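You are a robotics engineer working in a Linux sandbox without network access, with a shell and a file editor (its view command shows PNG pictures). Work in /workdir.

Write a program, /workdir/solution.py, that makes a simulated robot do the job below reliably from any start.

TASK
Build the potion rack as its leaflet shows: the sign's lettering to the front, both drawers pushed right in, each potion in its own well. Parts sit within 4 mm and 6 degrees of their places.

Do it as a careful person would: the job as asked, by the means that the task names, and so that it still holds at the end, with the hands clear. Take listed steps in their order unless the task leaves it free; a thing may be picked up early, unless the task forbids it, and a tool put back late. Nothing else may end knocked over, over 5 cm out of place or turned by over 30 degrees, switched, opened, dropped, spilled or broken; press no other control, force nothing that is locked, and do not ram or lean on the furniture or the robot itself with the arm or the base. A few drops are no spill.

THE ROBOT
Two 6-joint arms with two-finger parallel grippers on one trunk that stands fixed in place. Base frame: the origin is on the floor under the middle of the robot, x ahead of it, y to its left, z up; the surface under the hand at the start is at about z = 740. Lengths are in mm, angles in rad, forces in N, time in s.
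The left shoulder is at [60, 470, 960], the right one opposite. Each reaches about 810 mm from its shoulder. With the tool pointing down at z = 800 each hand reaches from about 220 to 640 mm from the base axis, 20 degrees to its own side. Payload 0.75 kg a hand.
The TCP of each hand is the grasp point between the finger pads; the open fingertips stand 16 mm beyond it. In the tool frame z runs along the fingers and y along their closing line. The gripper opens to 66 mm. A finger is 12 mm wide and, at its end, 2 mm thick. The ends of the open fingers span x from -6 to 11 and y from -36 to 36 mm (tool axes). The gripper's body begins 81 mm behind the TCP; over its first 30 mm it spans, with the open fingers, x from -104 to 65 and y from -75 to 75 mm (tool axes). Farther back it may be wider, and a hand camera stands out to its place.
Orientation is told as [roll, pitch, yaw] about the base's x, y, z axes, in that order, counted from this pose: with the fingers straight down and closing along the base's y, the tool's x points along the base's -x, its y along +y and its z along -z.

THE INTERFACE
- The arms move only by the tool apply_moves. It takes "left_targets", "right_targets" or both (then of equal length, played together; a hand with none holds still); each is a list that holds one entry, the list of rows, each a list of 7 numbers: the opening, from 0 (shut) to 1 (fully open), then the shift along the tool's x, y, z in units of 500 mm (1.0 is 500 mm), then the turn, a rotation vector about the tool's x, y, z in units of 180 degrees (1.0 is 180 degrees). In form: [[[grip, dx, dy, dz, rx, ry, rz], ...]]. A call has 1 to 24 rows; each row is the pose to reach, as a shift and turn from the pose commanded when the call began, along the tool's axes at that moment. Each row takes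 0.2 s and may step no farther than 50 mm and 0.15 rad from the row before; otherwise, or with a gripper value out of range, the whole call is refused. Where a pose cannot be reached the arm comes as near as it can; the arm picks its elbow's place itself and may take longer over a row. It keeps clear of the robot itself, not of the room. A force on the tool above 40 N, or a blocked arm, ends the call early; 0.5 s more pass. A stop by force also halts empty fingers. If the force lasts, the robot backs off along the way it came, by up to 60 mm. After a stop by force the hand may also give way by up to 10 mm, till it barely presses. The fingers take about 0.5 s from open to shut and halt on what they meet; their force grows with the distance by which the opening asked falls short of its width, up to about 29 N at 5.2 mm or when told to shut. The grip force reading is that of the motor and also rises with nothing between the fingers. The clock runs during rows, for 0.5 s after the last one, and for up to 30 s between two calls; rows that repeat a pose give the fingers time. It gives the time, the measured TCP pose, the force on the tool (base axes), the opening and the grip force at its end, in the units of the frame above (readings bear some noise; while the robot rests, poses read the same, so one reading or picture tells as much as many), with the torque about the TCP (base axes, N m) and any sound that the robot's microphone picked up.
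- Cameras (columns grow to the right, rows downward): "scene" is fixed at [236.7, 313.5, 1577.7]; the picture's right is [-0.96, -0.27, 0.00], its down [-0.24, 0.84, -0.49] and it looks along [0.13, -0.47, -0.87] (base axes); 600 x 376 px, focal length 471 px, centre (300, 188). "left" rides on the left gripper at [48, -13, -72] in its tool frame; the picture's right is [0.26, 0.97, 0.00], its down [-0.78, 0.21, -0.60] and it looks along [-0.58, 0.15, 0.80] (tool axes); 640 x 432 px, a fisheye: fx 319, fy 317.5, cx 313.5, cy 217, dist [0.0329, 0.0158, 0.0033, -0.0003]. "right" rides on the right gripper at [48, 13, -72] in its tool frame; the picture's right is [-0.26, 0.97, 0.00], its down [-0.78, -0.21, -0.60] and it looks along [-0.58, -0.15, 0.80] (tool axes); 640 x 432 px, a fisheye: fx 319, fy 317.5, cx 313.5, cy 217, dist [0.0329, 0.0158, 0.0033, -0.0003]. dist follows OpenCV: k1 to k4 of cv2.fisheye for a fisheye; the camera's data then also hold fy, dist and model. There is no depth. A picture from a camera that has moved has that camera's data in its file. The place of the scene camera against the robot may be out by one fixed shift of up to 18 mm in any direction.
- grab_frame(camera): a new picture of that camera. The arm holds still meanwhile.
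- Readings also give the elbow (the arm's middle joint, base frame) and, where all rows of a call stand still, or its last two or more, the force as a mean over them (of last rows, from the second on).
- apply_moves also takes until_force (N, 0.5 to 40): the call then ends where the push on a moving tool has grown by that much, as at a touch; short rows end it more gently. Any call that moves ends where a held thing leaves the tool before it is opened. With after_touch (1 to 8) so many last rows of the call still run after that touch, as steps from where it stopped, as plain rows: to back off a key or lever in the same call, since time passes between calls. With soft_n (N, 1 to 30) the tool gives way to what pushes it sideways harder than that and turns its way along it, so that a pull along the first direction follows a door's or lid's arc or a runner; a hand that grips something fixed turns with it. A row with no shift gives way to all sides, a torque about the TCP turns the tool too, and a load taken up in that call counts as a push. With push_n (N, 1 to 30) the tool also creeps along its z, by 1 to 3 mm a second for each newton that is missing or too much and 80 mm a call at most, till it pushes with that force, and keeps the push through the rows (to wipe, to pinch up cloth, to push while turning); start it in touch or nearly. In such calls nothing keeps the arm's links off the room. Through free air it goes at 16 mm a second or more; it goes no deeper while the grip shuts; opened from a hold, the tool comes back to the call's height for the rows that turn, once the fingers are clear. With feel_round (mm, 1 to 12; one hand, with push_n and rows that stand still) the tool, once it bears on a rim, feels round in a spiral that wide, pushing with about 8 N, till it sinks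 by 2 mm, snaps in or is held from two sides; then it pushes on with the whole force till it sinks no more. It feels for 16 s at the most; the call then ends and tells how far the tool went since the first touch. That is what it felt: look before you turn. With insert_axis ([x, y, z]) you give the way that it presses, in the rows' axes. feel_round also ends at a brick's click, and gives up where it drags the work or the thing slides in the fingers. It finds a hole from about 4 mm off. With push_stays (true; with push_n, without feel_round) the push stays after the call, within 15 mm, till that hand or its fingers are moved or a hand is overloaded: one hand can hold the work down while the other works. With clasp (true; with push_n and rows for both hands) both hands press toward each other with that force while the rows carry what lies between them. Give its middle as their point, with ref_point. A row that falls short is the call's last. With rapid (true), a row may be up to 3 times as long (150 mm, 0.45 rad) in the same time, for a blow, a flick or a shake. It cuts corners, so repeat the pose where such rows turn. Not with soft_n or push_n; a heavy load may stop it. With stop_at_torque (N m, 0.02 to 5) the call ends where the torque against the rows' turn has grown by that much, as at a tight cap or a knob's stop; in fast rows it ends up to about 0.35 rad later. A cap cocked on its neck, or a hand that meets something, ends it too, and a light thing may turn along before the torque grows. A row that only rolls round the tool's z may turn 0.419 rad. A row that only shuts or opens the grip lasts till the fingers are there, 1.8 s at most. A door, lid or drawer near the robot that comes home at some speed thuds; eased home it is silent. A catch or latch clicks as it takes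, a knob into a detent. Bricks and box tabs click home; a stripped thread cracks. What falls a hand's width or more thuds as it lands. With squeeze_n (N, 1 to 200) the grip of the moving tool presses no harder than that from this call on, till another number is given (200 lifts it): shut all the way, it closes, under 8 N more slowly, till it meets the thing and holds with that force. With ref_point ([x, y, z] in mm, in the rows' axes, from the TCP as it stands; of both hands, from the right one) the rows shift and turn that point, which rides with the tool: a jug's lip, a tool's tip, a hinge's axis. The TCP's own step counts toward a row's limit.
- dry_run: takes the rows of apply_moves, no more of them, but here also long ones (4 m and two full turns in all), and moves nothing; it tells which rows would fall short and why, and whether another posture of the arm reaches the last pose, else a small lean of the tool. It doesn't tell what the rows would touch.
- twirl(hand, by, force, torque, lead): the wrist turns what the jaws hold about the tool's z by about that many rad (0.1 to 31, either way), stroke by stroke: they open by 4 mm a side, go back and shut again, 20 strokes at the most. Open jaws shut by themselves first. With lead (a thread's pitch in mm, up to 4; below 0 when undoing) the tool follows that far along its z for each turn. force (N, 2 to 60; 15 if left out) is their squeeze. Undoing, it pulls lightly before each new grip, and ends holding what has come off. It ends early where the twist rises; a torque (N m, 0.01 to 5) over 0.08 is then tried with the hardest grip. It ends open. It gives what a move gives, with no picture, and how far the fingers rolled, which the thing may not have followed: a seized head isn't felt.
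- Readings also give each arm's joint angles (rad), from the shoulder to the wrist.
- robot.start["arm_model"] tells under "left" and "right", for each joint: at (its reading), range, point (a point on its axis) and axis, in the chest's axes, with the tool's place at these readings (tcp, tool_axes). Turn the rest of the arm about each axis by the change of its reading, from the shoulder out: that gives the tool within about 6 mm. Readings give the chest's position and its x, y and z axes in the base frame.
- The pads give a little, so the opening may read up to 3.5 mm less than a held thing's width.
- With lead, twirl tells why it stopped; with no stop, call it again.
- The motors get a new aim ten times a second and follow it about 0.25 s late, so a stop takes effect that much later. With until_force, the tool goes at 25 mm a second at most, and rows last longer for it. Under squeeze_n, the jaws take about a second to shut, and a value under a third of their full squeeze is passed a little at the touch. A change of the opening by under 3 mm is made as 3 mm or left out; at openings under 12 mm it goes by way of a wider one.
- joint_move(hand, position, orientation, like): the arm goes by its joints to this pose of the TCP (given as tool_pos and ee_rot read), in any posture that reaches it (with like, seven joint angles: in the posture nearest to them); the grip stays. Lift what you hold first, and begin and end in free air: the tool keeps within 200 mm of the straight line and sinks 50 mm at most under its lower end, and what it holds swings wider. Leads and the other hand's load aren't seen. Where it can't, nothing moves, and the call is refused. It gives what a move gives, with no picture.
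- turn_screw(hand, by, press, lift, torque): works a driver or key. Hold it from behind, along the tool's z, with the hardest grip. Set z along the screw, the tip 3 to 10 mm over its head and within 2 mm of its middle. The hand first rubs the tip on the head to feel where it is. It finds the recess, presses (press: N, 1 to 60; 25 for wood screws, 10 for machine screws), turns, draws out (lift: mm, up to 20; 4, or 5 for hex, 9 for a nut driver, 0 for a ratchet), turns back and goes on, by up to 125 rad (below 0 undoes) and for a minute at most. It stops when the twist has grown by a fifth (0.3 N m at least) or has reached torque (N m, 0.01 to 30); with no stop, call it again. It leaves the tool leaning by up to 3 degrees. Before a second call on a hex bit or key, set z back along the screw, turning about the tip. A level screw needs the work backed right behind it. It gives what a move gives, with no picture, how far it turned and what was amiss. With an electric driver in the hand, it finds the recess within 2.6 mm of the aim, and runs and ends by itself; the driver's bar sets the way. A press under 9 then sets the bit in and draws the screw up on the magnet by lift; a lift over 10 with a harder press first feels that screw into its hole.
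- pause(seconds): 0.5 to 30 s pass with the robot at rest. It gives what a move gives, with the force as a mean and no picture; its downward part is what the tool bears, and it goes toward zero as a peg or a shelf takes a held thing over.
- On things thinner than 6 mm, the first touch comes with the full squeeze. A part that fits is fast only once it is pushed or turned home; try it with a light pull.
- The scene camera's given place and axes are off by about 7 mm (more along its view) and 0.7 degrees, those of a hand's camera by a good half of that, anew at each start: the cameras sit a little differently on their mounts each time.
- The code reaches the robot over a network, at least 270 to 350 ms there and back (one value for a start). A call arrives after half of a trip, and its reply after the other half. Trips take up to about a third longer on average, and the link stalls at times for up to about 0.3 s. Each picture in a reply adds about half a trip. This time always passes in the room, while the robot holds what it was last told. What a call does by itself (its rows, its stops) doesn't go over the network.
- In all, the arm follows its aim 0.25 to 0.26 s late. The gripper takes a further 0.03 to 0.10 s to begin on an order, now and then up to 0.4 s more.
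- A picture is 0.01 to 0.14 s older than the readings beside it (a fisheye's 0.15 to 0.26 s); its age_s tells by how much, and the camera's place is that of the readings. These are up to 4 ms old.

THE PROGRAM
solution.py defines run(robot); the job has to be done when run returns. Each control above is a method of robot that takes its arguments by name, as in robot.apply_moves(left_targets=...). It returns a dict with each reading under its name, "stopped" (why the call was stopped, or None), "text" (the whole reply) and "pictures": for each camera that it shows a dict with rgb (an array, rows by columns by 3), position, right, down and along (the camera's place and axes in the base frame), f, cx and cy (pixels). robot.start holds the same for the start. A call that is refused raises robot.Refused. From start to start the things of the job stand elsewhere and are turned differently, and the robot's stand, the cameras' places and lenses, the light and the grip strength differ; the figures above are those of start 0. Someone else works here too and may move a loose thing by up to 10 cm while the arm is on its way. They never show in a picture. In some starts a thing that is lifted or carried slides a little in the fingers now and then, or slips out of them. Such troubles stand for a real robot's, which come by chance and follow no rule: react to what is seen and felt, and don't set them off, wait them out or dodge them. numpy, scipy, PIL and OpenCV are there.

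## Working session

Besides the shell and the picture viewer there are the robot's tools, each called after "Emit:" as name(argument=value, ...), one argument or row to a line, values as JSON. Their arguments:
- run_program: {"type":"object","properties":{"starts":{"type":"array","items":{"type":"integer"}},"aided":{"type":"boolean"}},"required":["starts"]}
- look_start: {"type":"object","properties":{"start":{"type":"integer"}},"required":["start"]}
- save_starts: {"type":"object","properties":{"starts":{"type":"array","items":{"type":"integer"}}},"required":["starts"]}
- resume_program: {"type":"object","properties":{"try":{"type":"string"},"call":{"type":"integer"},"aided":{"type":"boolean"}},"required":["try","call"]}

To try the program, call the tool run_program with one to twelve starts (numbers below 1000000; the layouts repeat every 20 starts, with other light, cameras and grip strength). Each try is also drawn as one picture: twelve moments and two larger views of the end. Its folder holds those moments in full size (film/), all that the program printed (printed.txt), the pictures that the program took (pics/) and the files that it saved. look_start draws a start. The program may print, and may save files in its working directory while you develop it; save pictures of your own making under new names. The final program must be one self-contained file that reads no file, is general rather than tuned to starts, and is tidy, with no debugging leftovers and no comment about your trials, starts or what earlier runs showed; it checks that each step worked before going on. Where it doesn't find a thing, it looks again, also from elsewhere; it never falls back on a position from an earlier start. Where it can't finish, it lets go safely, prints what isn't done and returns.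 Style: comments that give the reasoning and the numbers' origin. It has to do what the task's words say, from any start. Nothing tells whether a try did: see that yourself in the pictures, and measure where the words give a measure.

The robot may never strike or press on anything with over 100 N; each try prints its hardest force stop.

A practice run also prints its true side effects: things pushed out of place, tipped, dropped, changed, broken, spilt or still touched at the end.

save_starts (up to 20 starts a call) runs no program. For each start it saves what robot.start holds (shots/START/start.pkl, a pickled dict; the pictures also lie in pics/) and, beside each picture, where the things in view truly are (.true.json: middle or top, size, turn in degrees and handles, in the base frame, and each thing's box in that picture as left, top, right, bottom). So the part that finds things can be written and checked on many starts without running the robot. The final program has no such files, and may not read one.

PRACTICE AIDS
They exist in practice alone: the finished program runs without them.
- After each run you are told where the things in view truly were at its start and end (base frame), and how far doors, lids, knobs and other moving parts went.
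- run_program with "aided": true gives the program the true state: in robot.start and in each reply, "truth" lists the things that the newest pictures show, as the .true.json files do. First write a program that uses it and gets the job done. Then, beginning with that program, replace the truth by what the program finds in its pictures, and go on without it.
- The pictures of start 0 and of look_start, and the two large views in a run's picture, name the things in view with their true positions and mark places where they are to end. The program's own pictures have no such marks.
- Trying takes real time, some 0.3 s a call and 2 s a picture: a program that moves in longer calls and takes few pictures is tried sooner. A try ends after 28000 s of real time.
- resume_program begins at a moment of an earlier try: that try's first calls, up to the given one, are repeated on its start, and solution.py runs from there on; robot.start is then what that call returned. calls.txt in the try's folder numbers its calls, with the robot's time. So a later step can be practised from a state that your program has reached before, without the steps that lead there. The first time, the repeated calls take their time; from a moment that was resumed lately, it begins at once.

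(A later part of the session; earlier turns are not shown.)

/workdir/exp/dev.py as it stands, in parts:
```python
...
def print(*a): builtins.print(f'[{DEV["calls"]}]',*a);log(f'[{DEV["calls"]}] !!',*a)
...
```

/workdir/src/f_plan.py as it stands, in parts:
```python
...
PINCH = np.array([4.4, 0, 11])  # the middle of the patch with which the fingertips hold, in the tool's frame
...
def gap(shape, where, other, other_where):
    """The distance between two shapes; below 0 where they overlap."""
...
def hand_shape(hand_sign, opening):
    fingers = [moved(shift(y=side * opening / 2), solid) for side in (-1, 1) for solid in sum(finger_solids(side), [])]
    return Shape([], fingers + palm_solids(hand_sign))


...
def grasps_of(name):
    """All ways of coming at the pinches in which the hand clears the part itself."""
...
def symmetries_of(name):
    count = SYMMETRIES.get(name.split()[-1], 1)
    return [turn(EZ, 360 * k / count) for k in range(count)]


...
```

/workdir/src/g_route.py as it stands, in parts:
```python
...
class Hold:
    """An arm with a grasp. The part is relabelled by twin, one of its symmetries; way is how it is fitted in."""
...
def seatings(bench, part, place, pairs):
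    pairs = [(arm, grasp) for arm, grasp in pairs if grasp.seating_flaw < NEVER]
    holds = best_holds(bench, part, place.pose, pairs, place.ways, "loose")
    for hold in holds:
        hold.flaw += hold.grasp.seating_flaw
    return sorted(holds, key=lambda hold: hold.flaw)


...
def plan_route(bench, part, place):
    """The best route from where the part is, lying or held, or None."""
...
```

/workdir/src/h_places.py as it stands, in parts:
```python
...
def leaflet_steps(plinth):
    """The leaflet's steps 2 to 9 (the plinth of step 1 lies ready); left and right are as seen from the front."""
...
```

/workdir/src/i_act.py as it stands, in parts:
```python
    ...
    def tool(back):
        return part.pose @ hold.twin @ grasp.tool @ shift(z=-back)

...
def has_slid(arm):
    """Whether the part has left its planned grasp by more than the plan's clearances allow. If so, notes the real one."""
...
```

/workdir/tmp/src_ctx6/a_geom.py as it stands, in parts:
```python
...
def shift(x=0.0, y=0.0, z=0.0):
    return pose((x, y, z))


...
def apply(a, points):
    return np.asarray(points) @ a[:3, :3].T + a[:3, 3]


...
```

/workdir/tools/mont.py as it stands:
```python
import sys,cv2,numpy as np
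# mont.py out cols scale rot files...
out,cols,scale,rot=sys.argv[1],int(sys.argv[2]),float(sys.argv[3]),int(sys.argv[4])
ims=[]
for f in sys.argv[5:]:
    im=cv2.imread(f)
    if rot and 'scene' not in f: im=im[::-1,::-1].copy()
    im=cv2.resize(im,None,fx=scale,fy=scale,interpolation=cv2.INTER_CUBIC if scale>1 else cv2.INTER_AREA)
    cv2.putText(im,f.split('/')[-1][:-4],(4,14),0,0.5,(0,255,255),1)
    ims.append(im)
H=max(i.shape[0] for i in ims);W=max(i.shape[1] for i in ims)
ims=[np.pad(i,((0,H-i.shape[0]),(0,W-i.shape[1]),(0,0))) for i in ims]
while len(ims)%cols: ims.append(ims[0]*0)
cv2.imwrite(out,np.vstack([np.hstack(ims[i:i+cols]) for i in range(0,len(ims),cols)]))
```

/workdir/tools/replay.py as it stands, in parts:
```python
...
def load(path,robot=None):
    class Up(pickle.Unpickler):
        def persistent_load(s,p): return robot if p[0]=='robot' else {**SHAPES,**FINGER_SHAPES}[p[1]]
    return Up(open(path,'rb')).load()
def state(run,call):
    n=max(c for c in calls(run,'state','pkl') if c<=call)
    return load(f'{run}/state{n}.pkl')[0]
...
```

```bash
cd /workdir && grep -n "divider" runs/025_start24/log.txt | cut -c1-230 | head -50; diff tmp/src_ctx6/h_places.py src/h_places.py | head -40
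```

```text
3:[0] find_missing ['red potion', 'yellow potion', 'green potion', 'blue potion', 'drawer', 'drawer', 'side', 'side', 'divider', 'sign', 'tread', 'tread']
14:   seek divider (False, 170) True [ 59.7 147.9   0.2  -0.4   0.2   0.1] err[-0.2  0.1  0.7] 0s
145:[168] pick_up divider L 2.4 p[-24  0 34] z[ 5 -0 -9] cam[ 9 -0 5] str447
146:   look170 l marks=153,0.97 hand[-0.3  0.7  0.4  0.2 -0.3  0.1] divider=37,0.95 at[ 60.8 147.8  -0.4   0.2   0.3   0.2] err[0.9 0.7 0.1]
147:   look172 l marks=62,1.00 hand[-0.  0.  0. -0. -0. -0.] divider=36,0.94 at[ 60.6 147.8  -0.4   0.3   0.2   0.1] err[0.7 0.6 0.1]
148:   look178 l marks=100,1.00 hand[ 0.9  0.6  0.2  0.  -0.   0.1] divider=43,0.95 w=6.9 slid[1.6 1.1] at[ 61.9 148.9  33.6   0.4  -0.3   0.3] err[-0.2 -0.2 -1.9]
149:[178] seat divider L 3.1 p[-24  0 34] z[ 5 -0 -9] cam[ 9 -0 5] str500 pivot[0. 0. 0.] entry[-3.   1.8 15.7  3.   4.5  0. ]
150:   look181 l marks=255,0.91 hand[ 1.2  0.5  0.1 -0.1 -0.4  0. ] divider=52,0.83 w=6.9 slid[2.8 2.3] at[-15.2  -1.   38.7   3.1   4.    0.3] err[-0.5 -0.3 -1.9]
151:   look183 l marks=181,0.86 hand[-0.1  0.2  0.2  0.  -0.   0. ] divider=52,0.85 w=6.9 slid[3.7 3. ] at[-18.1   1.2  22.6   3.3   4.2   0.2] err[-0.3 -0.2 -3. ]
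156:   look189 l marks=161,0.87 hand[-0.3 -0.   0.2  0.  -0.   0.1] divider=36,0.83 w=6.9 slid[3.7 5.9] at[-14.8   5.3  16.5   3.7   1.7  -0.3] err[-0.  -0.3 -4.1]
159:   look192 l marks=164,0.91 hand[-0.1  0.2 -0.2 -0.  -0.  -0. ] divider=36,0.86 w=6.9 slid[3.8 7.8] at[-11.8   3.9  17.    0.6  -2.   -0.3] err[ 2.3 -0.4 -3.5]
166:   look199 l marks=167,0.89 hand[-0.3 -0.  -0.1  0.  -0.  -0. ] divider=33,0.82 w=6.9 slid[3.7 7.9] at[-10.4   2.3  16.3  -0.   -1.1  -0.4] err[ 2.2 -0.6 -4.2]
173:   look206 l marks=164,0.89 hand[-0.   0.  -0.1 -0.  -0.  -0. ] divider=35,0.83 w=6.9 slid[3.4 9.5] at[-10.2   2.3  16.3  -0.   -2.4  -0.5] err[ 1.8 -0.7 -5.2]
182:   look215 l marks=131,0.92 hand[-0.3  0.  -0.2 -0.   0.1 -0. ] divider=25,0.00 w=6.9 slid[ 3.5 10.1] at[-20.4   3.5  -2.1   0.7  -0.2  -0.7] err[  8.5  -0.8 -29.6] DOUBT:divider
183:[215] !! the divider isn't where it was
185:   look218 l marks=181,0.87 hand[ 0.5 -0.2 -0.2  0.  -0.   0. ] divider=51,0.45 w=6.9 slid[ 3.8 11.7] at[-17.2   4.   36.3  -1.   -1.3  -2.4] err[ 10.3  -2.5 -29.2]
186:[218] seat divider L 3.1 p[-27  1 36] z[ 3 0 -9] cam[9 0 3] str524 pivot[0. 0. 0.] entry[-3.   1.8 15.7  3.   4.5  0. ]
187:   look221 l marks=177,0.88 hand[ 0.1  0.5 -0.2  0.  -0.1  0. ] divider=52,0.50 w=6.9 slid[0.6 1.1] at[-16.3   4.3  38.7   3.6   4.1   0.3] err[  7.5  -0.2 -30. ]
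188:   look223 l marks=157,0.89 hand[-0.2 -0.   0.4  0.1 -0.1 -0. ] divider=51,0.50 w=6.9 slid[1.1 1.9] at[-17.    1.9  24.1   3.    4.2  -0. ] err[  7.8  -0.4 -29.5]
193:   look228 l marks=141,0.91 hand[ 0.2  0.3 -0.2 -0.   0.1  0. ] divider=25,0.04 w=6.9 slid[1.  1.8] at[-17.8   6.5   6.9   3.6   5.4   0. ] err[  6.5   0.  -29.8] DOUBT:divider
194:[228] !! the divider isn't where it was
196:   look231 l marks=176,0.89 hand[ 0.1 -0.1 -0.5 -0.  -0.   0. ] divider=50,0.54 w=6.9 slid[1.8 2. ] at[-18.2   7.5  44.2   3.7   5.7  -0.4] err[  7.3  -0.1 -30.4]
197:[231] seat divider L 3.1 p[-27  1 36] z[ 3 0 -9] cam[9 0 3] str524 pivot[0. 0. 0.] entry[-3.   1.8 15.7  3.   4.5  0. ]
198:   look234 l marks=175,0.89 hand[-0.  -0.1  0.5  0.   0.  -0. ] divider=50,0.54 w=6.9 slid[2.1 3.3] at[-15.6   1.3  39.4   3.    3.6  -0. ] err[  7.9   0.  -30.2]
199:   look236 l marks=156,0.87 hand[-0.3  0.1  0.1 -0.1 -0.   0. ] divider=49,0.55 w=6.9 slid[2.7 4.2] at[-17.7   1.2  25.4   2.6   3.6  -0. ] err[  7.9   0.  -30.1]
203:   look241 l marks=149,0.88 hand[-0.2 -0.  -0.2 -0.  -0.   0. ] divider=34,0.32 w=6.9 slid[2.9 4.7] at[-16.2   4.   15.4   3.5   4.3   0.6] err[  6.6   0.5 -30.3] DOUBT:divider
204:[241] !! the divider isn't where it was
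206:   look244 l marks=192,0.88 hand[ 0.7 -0.2 -0.4  0.   0.1 -0.1] divider=50,0.56 w=6.9 slid[3.  4.7] at[-17.    4.6  53.1   3.9   5.    0.1] err[  7.1   0.9 -30.5]
207:[244] seat divider L 3.1 p[-27  1 36] z[ 3 0 -9] cam[9 0 3] str524 pivot[0. 0. 0.] entry[-3.   1.8 15.7  3.   4.5  0. ]
208:   look247 l marks=168,0.88 hand[-0.4  0.3  0.1 -0.1 -0.1 -0. ] divider=50,0.56 w=6.9 slid[3.1 5.4] at[-17.7   3.1  37.6   3.    4.3   0.2] err[  7.1  -0.1 -30. ]
209:[247] !! the divider has slid in the fingers
211:   look249 l marks=169,0.88 hand[-0.  -0.   0.1  0.1 -0.  -0. ] divider=50,0.56 w=6.9 slid[1.  0.9] at[-17.1   2.8  37.1   2.    4.3   0.3] err[  6.8   1.  -31.5]
212:[249] seat divider L 3.2 p[-28  1 38] z[ 2  0 -10] cam[10 0 2] str538 pivot[0. 0. 0.] entry[-3.   1.8 15.7  3.   4.5  0. ]
213:   look252 l marks=177,0.89 hand[0.1 0.  0.  0.  0.  0.1] divider=51,0.53 w=6.9 slid[1.3 1. ] at[-16.3   2.7  41.4   3.3   4.6  -0.6] err[  7.6   1.3 -31.2]
214:   look254 l marks=153,0.90 hand[-0.1  0.1  0.1 -0.  -0.   0. ] divider=51,0.53 w=6.9 slid[1.6 1.1] at[-17.    2.7  25.    3.3   4.5  -0. ] err[  6.9   1.3 -31.6]
219:   look261 l marks=141,0.90 hand[-0.1 -0.1  0.1 -0.   0.  -0. ] divider=28,0.21 w=6.9 slid[1.4 1.2] at[-16.9   3.5  10.3   3.4   5.    0.1] err[  7.2   2.  -31.3] DOUBT:divider
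220:[261] !! the divider isn't where it was
222:   look264 l marks=186,0.86 hand[ 0.3 -0.1 -0.5 -0.1 -0.   0. ] divider=50,0.52 w=6.9 slid[1.9 1.1] at[-17.6   4.7  48.5   3.7   5.1  -0.2] err[  7.6   2.1 -31.1]
223:[264] seat divider L 3.2 p[-28  1 38] z[ 2  0 -10] cam[10 0 2] str538 pivot[0. 0. 0.] entry[-3.   1.8 15.7  3.   4.5  0. ]
224:   look267 l marks=172,0.88 hand[-0.2 -0.   0.1  0.1 -0.  -0. ] divider=49,0.55 w=6.9 slid[2.4 1.3] at[-17.    3.5  38.3   3.4   4.9   0.1] err[  8.1   2.  -31.3]
225:   look269 l marks=144,0.92 hand[-0.5  0.4  0.9  0.  -0.  -0.1] divider=51,0.53 w=6.9 slid[2.6 1.4] at[-18.1   1.7  26.2   3.1   4.2   0.2] err[  8.7   1.4 -31.4]
229:   look275 l marks=138,0.92 hand[ 0.6 -0.2 -0.6  0.   0.   0.1] divider=31,0.29 w=6.9 slid[2.6 1.4] at[-18.3   4.8  14.3   3.3   5.1   0.1] err[  7.9   2.3 -31.4] DOUBT:divider
230:[275] !! the divider isn't where it was
232:   look278 l marks=170,0.88 hand[ 0.1 -0.1 -0.2 -0.1  0.  -0. ] divider=49,0.55 w=6.9 slid[3.  1.8] at[-20.6   5.7  52.3   3.7   4.6  -0.2] err[  8.4   2.1 -31.3]
233:[278] seat divider L 3.2 p[-28  1 38] z[ 2  0 -10] cam[10 0 2] str538 pivot[0. 0. 0.] entry[-3.   1.8 15.7  3.   4.5  0. ]
234:   look281 l marks=183,0.87 hand[-0.2 -0.1  0.1  0.   0.  -0. ] divider=41,0.42 w=6.9 slid[2.9 1.5] at[-14.3  -0.1  42.9   2.5   5.    0.3] err[  8.8   1.9 -31.7] DOUBT:divider
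235:[281] !! the divider isn't where it was
237:   look283 l marks=180,0.86 hand[ 0.  -0.1  0.   0.  -0.  -0. ] divider=35,0.40 w=6.9 slid[2.4 1.4] at[-14.7  -0.4  43.4   2.7   4.8   0.3] err[  8.4   1.4 -32.2] DOUBT:divider
238:[283] find_in_hand divider
241:   refit divider 2 views 103,0.98 moved[  6.    2.   35.    2.4 -37.1   1.8] err[-0.3  0.2 -2.8] 3s
36c36,37
<         return (np.linalg.norm(np.cross(pinch - self.pivot, self.inward)) / 60) ** 2 + 1 - self.sweeps[0][0] @ outward
---
>         heavy = np.mean([1 - direction @ outward for direction, *_ in self.sweeps])
>         return (np.linalg.norm(np.cross(pinch - self.pivot, self.inward)) / 60) ** 2 + heavy
40,43c41,47
<     """One end of the tab dips into the slot, is drawn across it, and then along it to the slot's end."""
<     wedged = (back - front) * np.sin(7 * DEG) + 2  # any deeper, and the whole tab must be in the slot
<     return [Way((x, 0, 0), (-3.5 * end, -1.8 * side, 14, -3 * side, 7 * end, 0), [(side * EY, 3, 3), (end * EX, 0, wedged)])
<             for x, end in ((front, -1), (back, 1)) for side in (-1, 1)]
---
>     """One end of the tab dips into the slot, is drawn across it, and then along it to the slot's end.
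> 
>     At about twice this tilt, the tab would wedge between the slot's ends.
>     """
>     dip = (back - front) * np.sin(4.5 * DEG)
>     return [Way(((front + back) / 2, 0, 0), (-3 * end, -1.8 * side, 14 + dip / 2, -3 * side, 4.5 * end, 0),
>                 [(side * EY, 3, 2.5), (end * EX, 0, dip + 3)]) for end in (-1, 1) for side in (-1, 1)]
```

```bash
cd /workdir && sed -n 150,184p runs/025_start24/log.txt | cut -c1-200; sed -n 238,275p runs/025_start24/log.txt | cut -c1-200; ./py tools/mont.py tmp/m.png 3 0.6 0 runs/025_start24/fit0178.jpg runs/025_start24/fit0183.jpg runs/025_start24/fit0189.jpg runs/025_start24/fit0206.jpg runs/025_start24/fit0215.jpg runs/025_start24/fit0218.jpg
```

```text
   look181 l marks=255,0.91 hand[ 1.2  0.5  0.1 -0.1 -0.4  0. ] divider=52,0.83 w=6.9 slid[2.8 2.3] at[-15.2  -1.   38.7   3.1   4.    0.3] err[-0.5 -0.3 -1.9]
   look183 l marks=181,0.86 hand[-0.1  0.2  0.2  0.  -0.   0. ] divider=52,0.85 w=6.9 slid[3.7 3. ] at[-18.1   1.2  22.6   3.3   4.2   0.2] err[-0.3 -0.2 -3. ]
      lean187 cmd[-3.   1.8 15.7  3.   4.5  0. ] now[-4.4  5.4 11.3  3.2  4.7 -0.3] F[-0.5 -1.9  5.5] depth 4.4
    sweep (array([-0., -1., -0.]), 3, 2.5) [-4.4  5.4 11.3  3.2  4.7 -0.3]
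    sweep (array([1., 0., 0.]), 0, np.float64(6.452200212025177)) [-4.4  5.4 11.3  3.2  4.7 -0.3]
      lean188 cmd[-1.   2.1 11.3  3.   4.5  0. ] now[-4.3  5.1  9.2  3.1  4.6 -0. ] F[-3.2  0.3  7.3] depth 6.5
   look189 l marks=161,0.87 hand[-0.3 -0.   0.2  0.  -0.   0.1] divider=36,0.83 w=6.9 slid[3.7 5.9] at[-14.8   5.3  16.5   3.7   1.7  -0.3] err[-0.  -0.3 -4.1]
      lean190 cmd[-1.2  2.1  9.2  0.   0.   0. ] now[-0.6  4.1  9.7  0.2 -0.  -0.4] F[-1.  -2.6 14.3] depth 6.0
      lean191 cmd[0.  0.  5.7 0.  0.  0. ] now[ 0.   3.8  9.8  0.1 -0.2 -0.4] F[-3.2  1.6 12.5] depth 5.9
   look192 l marks=164,0.91 hand[-0.1  0.2 -0.2 -0.  -0.  -0. ] divider=36,0.86 w=6.9 slid[3.8 7.8] at[-11.8   3.9  17.    0.6  -2.   -0.3] err[ 2.3 -0.4 -3.5]
      lean193 cmd[2.  0.  7.  1.5 0.  0. ] now[ 1.8  3.5 10.2  1.4 -0.2 -0.4] F[-4.6  3.5 13.2] depth 5.5
      lean194 cmd[-2.   0.   6.2 -1.5  0.   0. ] now[ 2.2  2.6 10.4 -1.5 -0.7 -0.5] F[ 0.  -0.5 15.5] depth 5.4
      lean195 cmd[0.  0.  6.4 0.  0.  0. ] now[ 2.3  3.2 10.2 -0.3 -0.5 -0.1] F[-2.   3.3 12.2] depth 5.5
      lean196 cmd[0.  2.  6.2 0.  1.5 0. ] now[ 1.5  3.5  9.8 -0.3  0.6 -0.4] F[ 0.   0.4 10.7] depth 5.9
      lean197 cmd[ 0.  -2.   5.8  0.  -1.5  0. ] now[ 2.9  2.2 10.7  0.2 -2.   0.1] F[-2.7  1.4 15.8] depth 5.0
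      lean198 cmd[0.  0.  6.7 0.  0.  0. ] now[ 2.9  2.3 10.3 -0.  -1.  -0.4] F[-0.6  2.2 13.2] depth 5.5
   look199 l marks=167,0.89 hand[-0.3 -0.  -0.1  0.  -0.  -0. ] divider=33,0.82 w=6.9 slid[3.7 7.9] at[-10.4   2.3  16.3  -0.   -1.1  -0.4] err[ 2.2 -0.6 -4.2]
      lean200 cmd[2.  0.  6.3 1.5 0.  0. ] now[ 2.2  2.7 10.   1.1 -0.5 -0.2] F[-3.   1.9 15.2] depth 5.8
      lean201 cmd[-2.   0.   6.  -1.5  0.   0. ] now[ 2.1  2.3  9.9 -1.5 -0.9 -0.4] F[ 3.5 -2.1 16.4] depth 5.9
      lean202 cmd[0.  0.  5.9 0.  0.  0. ] now[ 1.6  3.   9.6 -0.6 -0.8 -0.5] F[-1.2  0.  14.2] depth 6.1
      lean203 cmd[0.  2.  5.6 0.  1.5 0. ] now[ 1.3  3.4  9.1 -0.4  0.5 -0.3] F[-1.9  1.5 14.7] depth 6.6
      lean204 cmd[ 0.  -2.   5.1  0.  -1.5  0. ] now[ 2.7  2.3  9.8  0.1 -1.7 -0.1] F[-2.7  1.8 19.8] depth 5.9
      lean205 cmd[0.  0.  5.8 0.  0.  0. ] now[ 1.6  2.3  8.8 -0.2 -0.7 -0.5] F[-2.1  1.5 17.4] depth 6.9
   look206 l marks=164,0.89 hand[-0.   0.  -0.1 -0.  -0.  -0. ] divider=35,0.83 w=6.9 slid[3.4 9.5] at[-10.2   2.3  16.3  -0.   -2.4  -0.5] err[ 1.8 -0.7 -5.2]
      lean207 cmd[2.  0.  6.3 1.5 0.  0. ] now[-0.1  2.6  8.4  1.2 -0.5 -0.5] F[-3.2  1.5 16. ] depth 7.4
      lean208 cmd[2.  0.  4.4 1.5 0.  0. ] now[ 0.1  2.5  8.   1.2 -0.5 -0.5] F[-3.8  2.6 18.4] depth 7.8
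      lean209 cmd[-2.   0.   4.  -1.5  0.   0. ] now[-6.8  2.2 -1.1 -0.7  0.3 -0.3] F[-1.4 -2.6 13.4] depth 16.8
      lean210 cmd[-2.   0.   0.  -1.5  0.   0. ] now[-8.6  2.2 -5.2 -0.9  0.5 -0.2] F[-3.9 -2.7 12.6] depth 20.9
      lean211 cmd[0. 0. 0. 0. 0. 0.] now[-9.5  3.1 -8.1  0.6  0.8 -0.6] F[-7.8  1.1 14.4] depth 23.9
      lean212 cmd[0.  2.  0.  0.  1.5 0. ] now[-9.9  3.3 -8.7  0.6  1.9 -0.9] F[-4.7 -2.  11.2] depth 24.5
      lean213 cmd[ 0.  -2.   0.   0.  -1.5  0. ] now[-7.1  3.6 -8.   0.8 -0.5 -0.2] F[-5.3 -0.5 13. ] depth 23.8
      lean214 cmd[0. 0. 0. 0. 0. 0.] now[-7.   3.5 -8.5  0.9  0.4 -0.7] F[-2.3  0.5 11.8] depth 24.2
   look215 l marks=131,0.92 hand[-0.3  0.  -0.2 -0.   0.1 -0. ] divider=25,0.00 w=6.9 slid[ 3.5 10.1] at[-20.4   3.5  -2.1   0.7  -0.2  -0.7] err[  8.5  -0.8 -29.6] DOUBT:divider
[215] !! the divider isn't where it was
== checkpoint 215
[283] find_in_hand divider
   look285 l marks=296,0.72 hand[ 0.3 -0.1 -0.6 -0.1  0.  -0. ]
   look287 r marks=360,1.00 hand[-2.9 -1.  -8.3  0.2 -1.2 -0. ]
   refit divider 2 views 103,0.98 moved[  6.    2.   35.    2.4 -37.1   1.8] err[-0.3  0.2 -2.8] 3s
[288] seat divider L 5.1 p[-25  0 23] z[ 4 -0 -9] cam[-9 0 -4] str549 pivot[0. 0. 0.] entry[-3.   1.8 15.7  3.   4.5  0. ]
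   look292 l marks=187,0.93 hand[-0.9 -1.3  0.3 -0.  -0.1 -0.1] divider=51,0.96 w=6.9 slid[1.7 1.5] at[-13.8  -0.4  39.5   2.8   3.3  -0.8] err[ 0.6  0.4 -2.1]
   look294 l marks=171,0.93 hand[ 0.2  0.1  0.  -0.   0.   0. ] divider=52,0.90 w=6.9 slid[1.8 1.4] at[-18.5   2.2  26.1   3.1   5.    0.2] err[ 0.6  0.9 -1.5]
      lean297 cmd[-3.   1.8 15.7  3.   4.5  0. ] now[-2.6  3.5 13.8  3.1  4.5  0.1] F[ 0.3 -0.5  6.7] depth 1.9
    sweep (array([-0., -1., -0.]), 3, 2.5) [-2.6  3.5 13.8  3.1  4.5  0.1]
      lean298 cmd[-3.  -0.2 13.8  3.   4.5  0. ] now[-2.   3.  13.7  3.1  4.4  0.1] F[-3.9  5.   8.3] depth 2.0
      lean299 cmd[-3.  -2.2 13.7  3.   4.5  0. ] now[-1.6  2.5 13.7  3.1  4.4  0.1] F[-2.3  2.9  7.4] depth 2.0
      lean300 cmd[-3.  -4.2 13.7  3.   4.5  0. ] now[-2.7  1.   9.6  3.4  4.6  0. ] F[-1.4  2.6  5.2] depth 6.2
    sweep (array([1., 0., 0.]), 0, np.float64(6.452200212025177)) [-2.7  1.   9.6  3.4  4.6  0. ]
      lean301 cmd[-1.  -2.7  9.6  3.   4.5  0. ] now[-1.8  1.   6.3  3.5  4.6  0.1] F[-2.6  2.4  4.9] depth 9.4
   look302 l marks=120,0.77 hand[ 0.1 -0.3 -0.1  0.1  0.   0. ] divider=34,0.91 w=6.9 slid[3.  3.4] at[-15.9   0.7  15.4   3.4   9.3  -0. ] err[ 1.   0.2 -1.5]
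      lean303 cmd[-1.  -2.7  6.3  0.   0.   0. ] now[ 2.2  0.8  0.5  0.9  0.2 -0.2] F[ 2.3 -3.2  9.4] depth 15.3
      lean304 cmd[0. 0. 0. 0. 0. 0.] now[ 2.6  0.6  0.2  0.3 -0.4 -0.2] F[ 2.7 -2.7 10.3] depth 15.6
   look305 l marks=54,0.94 hand[ 0.  -0.6  0.1  0.   0.   0. ] divider=23,0.65 w=6.9 slid[ 7.4 20.6] at[-16.5  -3.2  14.6  -1.5  16.1  -5. ] err[ 1.3 -2.9 -0.9]
[306] !!     seating divider -> False [-5.2 -2.5 33.  -1.4 16.5 -4.6]
   look308 l marks=150,0.98 hand[-0.2 -0.4 -0.1  0.  -0.   0.1] divider=44,0.80 w=6.9 slid[ 5.4 16.7] at[-16.9   0.5  41.7  -1.1   1.7   4.9] err[ 0.8 -0.   0.2]
[308] !! the divider has slid in the fingers
== checkpoint 308
   look310 l marks=150,0.98 hand[ 0. -0. -0.  0.  0.  0.] divider=44,0.82 w=6.9 slid[0.1 0.3] at[-17.    0.6  41.9  -1.    1.4   4.9] err[ 0.5  0.1 -0.6]
[310] !! giving up: there is no way to bring the divider to its place
[310] put_down [550.1 202.9 748.6   0.3   0.2  -0.5]
   look312 l marks=56,1.00 hand[ 0.7 -0.8 -0.2 -0.  -0.3 -0. ] divider=48,0.72 w=6.9 slid[1.  2.4] at[ 56.8 146.4  31.9   0.2  -1.6   0.3] err[0.1 0.3 0.4]
   look318 l marks=72,1.00 hand[ 0.1  0.  -0.2 -0.  -0.1  0. ] divider=51,0.87 at[ 69.9 144.4   8.7  -0.3  -2.6  -0.8] err[ 6.8  0.5 -2.9]
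[319] !! not in place: divider, lower tread, upper tread, sign, left drawer, right drawer, blue potion, green potion, red potion, yellow potion
[319] !! real 370 s
```

View /workdir/tmp/m.png

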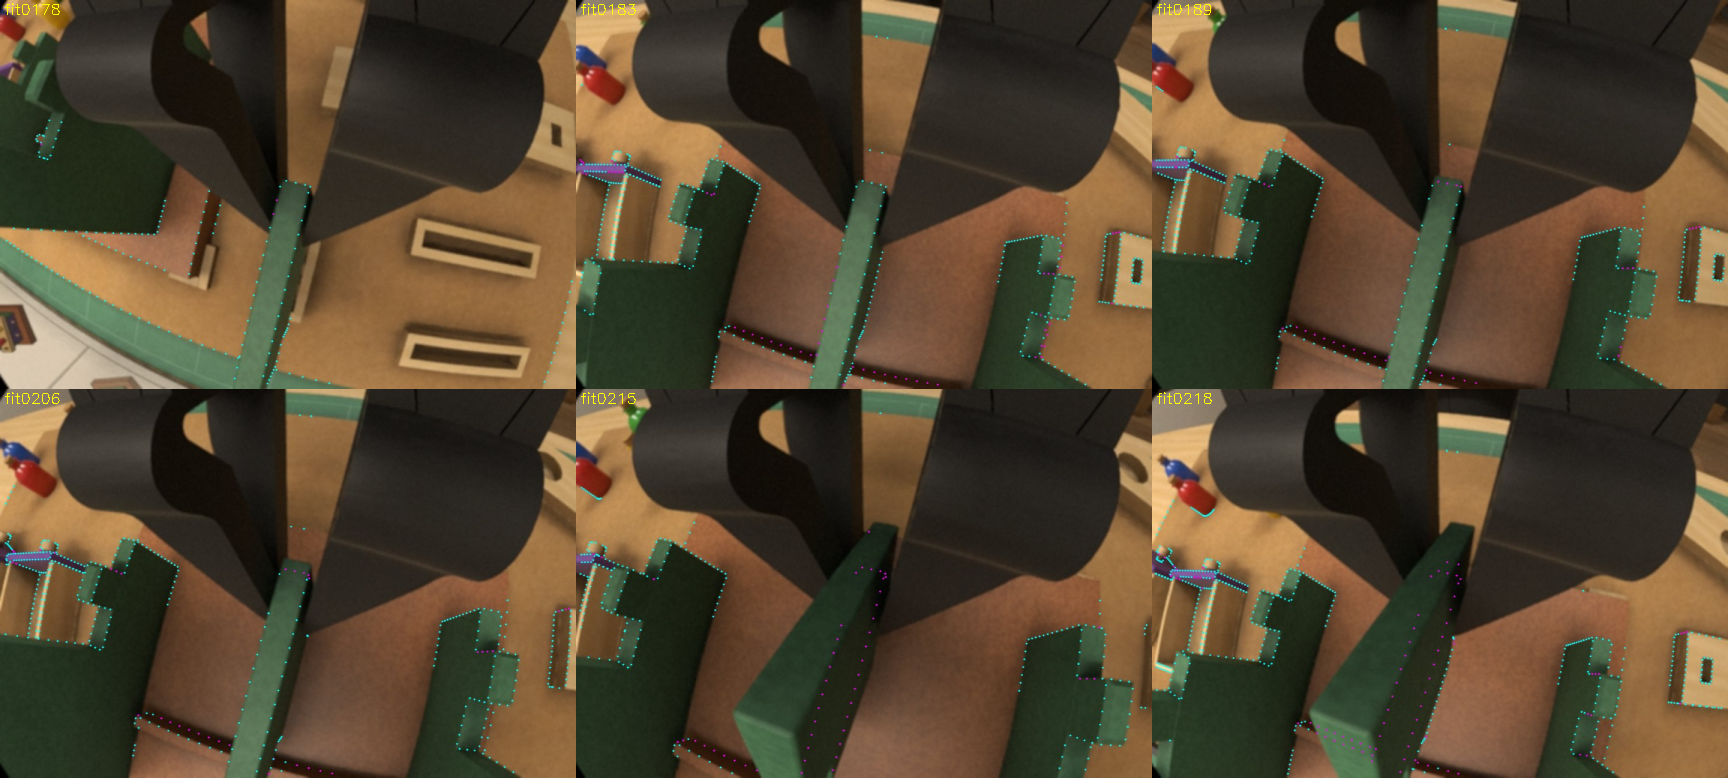

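```bash
cd /workdir && cat tools/replay.py; cat tmp/r23.py | head -30; ls runs/025_start24/*.pkl | tr '\n' ' '; ./py - <<'E'
import json
d=json.load(open([f for f in __import__('glob').glob('/workdir/shots/0/pics/*scene*.true.json')][0]))
for t in (d if isinstance(d,list) else d.get('things',d))[:3]: print(t)
E
```

```text
"""Offline access to a dev run: state(run, call) -> bench at the last checkpoint; pic(run, call) -> (arm name, picture)."""
from off import *
import builtins,re,sys
builtins.CLASSES=globals()
def calls(run,pre,ext): return sorted(int(re.search(pre+r'(\d+)',f).group(1)) for f in glob.glob(f'{run}/{pre}*.{ext}'))
def load(path,robot=None):
    class Up(pickle.Unpickler):
        def persistent_load(s,p): return robot if p[0]=='robot' else {**SHAPES,**FINGER_SHAPES}[p[1]]
    return Up(open(path,'rb')).load()
def state(run,call):
    n=max(c for c in calls(run,'state','pkl') if c<=call)
    return load(f'{run}/state{n}.pkl')[0]
def pic(run,call):
    fs=[f for f in sorted(glob.glob(f'{run}/pics/*.png')) if '/000_' not in f];k=[c for c in calls(run,'fit','jpg') if c].index(call)
    p=json.load(open(fs[k][:-3]+'json'));p['rgb']=cv2.imread(fs[k])[...,::-1].copy()
    return ('left' if 'left' in os.path.basename(fs[k]) else 'right'),p
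def draw(view,edges=None,scale=1.5,flip=True):
    im=cv2.resize(np.clip(view.rgb[...,::-1],0,255).astype('u1'),None,fx=scale,fy=scale,interpolation=cv2.INTER_CUBIC)
    if edges is not None and len(edges.owner):
        off=edges.offsets();pl,w,_=edges.match(off,0.8)
        for p,ww in zip(edges.pixels+off[:,None]*edges.across,w):
            cv2.circle(im,tuple(((p+.5)*scale*16-8).astype(int)),16 if scale<2.5 else 28,(255,255,0) if ww>0.45 else (255,0,255),-1,cv2.LINE_AA,4)
    return im[::-1,::-1].copy() if flip else im
def grid(ims,cols,path):
    ims=list(ims);H=max(i.shape[0] for i in ims);W=max(i.shape[1] for i in ims)
    ims=[np.pad(i,((0,H-i.shape[0]),(0,W-i.shape[1]),(0,0))) for i in ims]
    while len(ims)%cols: ims.append(ims[0]*0)
    cv2.imwrite(path,np.vstack([np.hstack(ims[i:i+cols]) for i in range(0,len(ims),cols)]))
import sys;sys.path.insert(0,'/workdir/tmp')
from replay import *
b=state('runs/024_start23',189)
arm=b.arms[0];part=arm.held;has_slid(arm)
steps=leaflet_steps(b.plinth)
t=time.time();r=plan_route(b,part,steps[2][0]);print(time.time()-t,r.flaw,r.seat,r.spot,r.taker and r.taker.grasp.pinch)
for n in KIT: print(n,len(grasps_of(n)))
runs/025_start24/state140.pkl runs/025_start24/state166.pkl runs/025_start24/state168.pkl runs/025_start24/state215.pkl runs/025_start24/state228.pkl runs/025_start24/state241.pkl runs/025_start24/state247.pkl runs/025_start24/state261.pkl runs/025_start24/state275.pkl runs/025_start24/state281.pkl runs/025_start24/state308.pkl runs/025_start24/state56.pkl runs/025_start24/state59.pkl runs/025_start24/state8.pkl runs/025_start24/state94.pkl runs/025_start24/state97.pkl {'name': 'stepped side', 'centre': [518.0, 126.0, 831.0], 'size': [8.0, 112.0, 164.0], 'yaw': 0.0, 'tilt': 0, 'foot_top_z': [749.0, 913.0], 'box':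 [135, 248, 191, 316]}
{'name': 'bottle tread', 'centre': [378.0, 95.0, 756.0], 'size': [166.0, 42.0, 14.0], 'yaw': -90.0, 'tilt': 0, 'foot_top_z': [749.0, 763.0], 'box': [231, 260, 273, 341]}
{'name': 'herb drawer', 'centre': [422.0, -301.0, 766.0], 'size': [57.0, 85.0, 34.0], 'yaw': -80.0, 'tilt': 0, 'foot_top_z': [749.0, 783.0], 'box': [274, 92, 315, 125]}
```

```bash
cd /workdir && cat > tmp/r24.py <<'E'
import sys;sys.path.insert(0,'/workdir/tmp')
from replay import *
b=state('runs/025_start24',308)
arm=b.arms[0];part=arm.held;has_slid(arm)
steps=leaflet_steps(b.plinth);place=steps[1][0]
g=arm.grasp;print('pinch',g.pinch,'z',g.tool[:3,2],'y',g.tool[:3,1])
pairs=list(itertools.product(b.arms,grasps_of(part.name)))
seats=seatings(b,part,place,pairs+[(arm,g)])
print(len(seats),[(h.arm.name[0],round(h.flaw,1),h.grasp.pinch.round().tolist(),(h.twin@h.grasp.tool)[:3,2].round(1).tolist()) for h in seats[:40]])
print('own',[h.flaw for h in seats if h.grasp is g])
first=Hold(0.0,arm,g)
rooms=[]
for gr in grasps_of('divider'):
  for twin in symmetries_of('divider'):
    given,taken=g.tool,twin@gr.tool
    hands=[hand_shape(1,g.wide),hand_shape(-1,gr.wide)]
    room = min(gap(hands[0], given @ shift(z=-a), hands[1], taken @ shift(z=-bb)) for a, bb in ((0, 0), (25, 0), (0, 25)))
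    rooms.append((round(room,1),round(given[:3,2]@taken[:3,2],2),apply(taken,PINCH).round().tolist()))
rooms.sort(reverse=True);print(rooms[:30])
t=time.time();r=plan_route(b,part,place);print(time.time()-t,r and r.flaw)
E
./py tmp/r24.py
```

```text
pinch [24.3 -0.1 20.6] z [ 0.7  0.  -0.8] y [-0.  1. -0.]
48 [('l', np.float64(0.4), [0.0, 0.0, 32.0], [0.3, 0.0, -1.0]), ('l', np.float64(0.4), [0.0, 0.0, 32.0], [0.3, -0.0, -1.0]), ('l', np.float64(0.4), [0.0, 0.0, 32.0], [0.3, 0.0, -1.0]), ('l', np.float64(0.4), [0.0, 0.0, 32.0], [0.3, -0.0, -1.0]), ('l', np.float64(0.5), [0.0, 0.0, 32.0], [0.5, 0.0, -0.9]), ('l', np.float64(0.5), [0.0, 0.0, 32.0], [0.5, -0.0, -0.9]), ('l', np.float64(0.5), [0.0, 0.0, 32.0], [0.5, -0.0, -0.9]), ('l', np.float64(0.5), [0.0, 0.0, 32.0], [0.5, 0.0, -0.9]), ('l', np.float64(0.6), [0.0, 0.0, 32.0], [0.7, 0.0, -0.7]), ('l', np.float64(0.6), [0.0, 0.0, 32.0], [0.7, -0.0, -0.7]), ('l', np.float64(0.6), [0.0, 0.0, 32.0], [0.7, 0.0, -0.7]), ('l', np.float64(0.6), [0.0, 0.0, 32.0], [0.7, -0.0, -0.7]), ('l', np.float64(0.7), [0.0, 0.0, 32.0], [0.9, 0.0, -0.5]), ('l', np.float64(0.7), [0.0, 0.0, 32.0], [0.9, -0.0, -0.5]), ('l', np.float64(1.0), [-11.0, 0.0, 32.0], [0.3, 0.0, -1.0]), ('l', np.float64(1.1), [-11.0, 0.0, 32.0], [0.5, -0.0, -0.9]), ('l', np.float64(1.1), [-11.0, 0.0, 32.0], [0.5, 0.0, -0.9]), ('l', np.float64(1.1), [-11.0, 0.0, 32.0], [0.3, 0.0, -1.0]), ('l', np.float64(1.1), [-11.0, 0.0, 32.0], [0.5, 0.0, -0.9]), ('l', np.float64(1.1), [-11.0, 0.0, 32.0], [0.5, -0.0, -0.9]), ('l', np.float64(1.1), [-11.0, 0.0, 32.0], [0.3, -0.0, -1.0]), ('l', np.float64(1.2), [-11.0, 0.0, 32.0], [0.3, -0.0, -1.0]), ('l', np.float64(1.2), [-11.0, 0.0, 32.0], [0.7, -0.0, -0.7]), ('l', np.float64(1.2), [-11.0, 0.0, 32.0], [0.7, 0.0, -0.7]), ('l', np.float64(1.3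), [-11.0, 0.0, 32.0], [0.7, -0.0, -0.7]), ('l', np.float64(1.3), [-11.0, 0.0, 32.0], [0.7, 0.0, -0.7]), ('l', np.float64(1.4), [-11.0, 0.0, 32.0], [0.9, 0.0, -0.5]), ('l', np.float64(1.4), [-11.0, 0.0, 32.0], [0.9, -0.0, -0.5]), ('l', np.float64(1.8), [0.0, 0.0, 32.0], [-0.0, 0.0, -1.0]), ('l', np.float64(1.8), [0.0, 0.0, 32.0], [0.0, 0.0, -1.0]), ('l', np.float64(1.9), [-11.0, 0.0, 32.0], [0.0, 0.0, -1.0]), ('l', np.float64(2.2), [-11.0, 0.0, 32.0], [0.0, 0.0, -1.0]), ('l', np.float64(3.0), [-24.0, 0.0, 34.0], [0.3, 0.0, -1.0]), ('l', np.float64(3.1), [-24.0, 0.0, 34.0], [0.5, 0.0, -0.9]), ('l', np.float64(3.1), [-24.0, 0.0, 34.0], [0.3, 0.0, -1.0]), ('l', np.float64(3.1), [-24.0, 0.0, 34.0], [0.5, 0.0, -0.9]), ('l', np.float64(3.2), [-24.0, 0.0, 34.0], [0.7, 0.0, -0.7]), ('l', np.float64(3.2), [-24.0, 0.0, 34.0], [0.5, -0.0, -0.9]), ('l', np.float64(3.3), [-24.0, 0.0, 34.0], [0.7, 0.0, -0.7]), ('l', np.float64(3.3), [-24.0, 0.0, 34.0], [0.5, -0.0, -0.9])]
own []
[(np.float64(6.1), np.float64(-0.33), [-24.0, 0.0, 34.0]), (np.float64(6.1), np.float64(-0.33), [-24.0, 0.0, 34.0]), (np.float64(5.2), np.float64(-0.65), [10.0, -3.0, 24.0]), (np.float64(5.1), np.float64(-0.57), [-24.0, 0.0, 34.0]), (np.float64(5.1), np.float64(-0.57), [-24.0, 0.0, 34.0]), (np.float64(5.0), np.float64(-0.65), [10.0, 3.0, 24.0]), (np.float64(4.9), np.float64(-0.08), [-24.0, 0.0, 34.0]), (np.float64(4.9), np.float64(-0.08), [-24.0, 0.0, 34.0]), (np.float64(4.9), np.float64(-0.63), [10.0, 3.0, 24.0]), (np.float64(4.9), np.float64(-0.63), [10.0, -3.0, 24.0]), (np.float64(4.8), np.float64(-0.63), [10.0, 3.0, 24.0]), (np.float64(4.6), np.float64(-0.63), [10.0, -3.0, 24.0]), (np.float64(4.5), np.float64(0.18), [-24.0, 0.0, 34.0]), (np.float64(4.4), np.float64(0.18), [-24.0, 0.0, 34.0]), (np.float64(4.2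), np.float64(-0.9), [-24.0, 0.0, 34.0]), (np.float64(4.2), np.float64(-0.9), [-24.0, 0.0, 34.0]), (np.float64(4.1), np.float64(-0.98), [-24.0, 0.0, 34.0]), (np.float64(4.1), np.float64(-0.98), [-24.0, 0.0, 34.0]), (np.float64(3.7), np.float64(-0.76), [-24.0, 0.0, 34.0]), (np.float64(3.6), np.float64(-0.56), [10.0, -3.0, 24.0]), (np.float64(3.5), np.float64(-0.56), [10.0, 3.0, 24.0]), (np.float64(3.5), np.float64(-0.65), [10.0, 3.0, 24.0]), (np.float64(3.5), np.float64(-0.65), [10.0, -3.0, 24.0]), (np.float64(3.5), np.float64(-0.76), [-24.0, 0.0, 34.0]), (np.float64(3.1), np.float64(-0.63), [10.0, 3.0, 24.0]), (np.float64(3.0), np.float64(-0.63), [10.0, -3.0, 24.0]), (np.float64(2.4), np.float64(0.43), [-24.0, 0.0, 34.0]), (np.float64(2.1), np.float64(-0.56), [10.0, -3.0, 24.0]), (np.float64(2.1), np.float64(-1.0), [-24.0, 0.0, 34.0]), (np.float64(1.9), np.float64(-0.56), [10.0, 3.0, 24.0])]
0.8224503993988037 None
```

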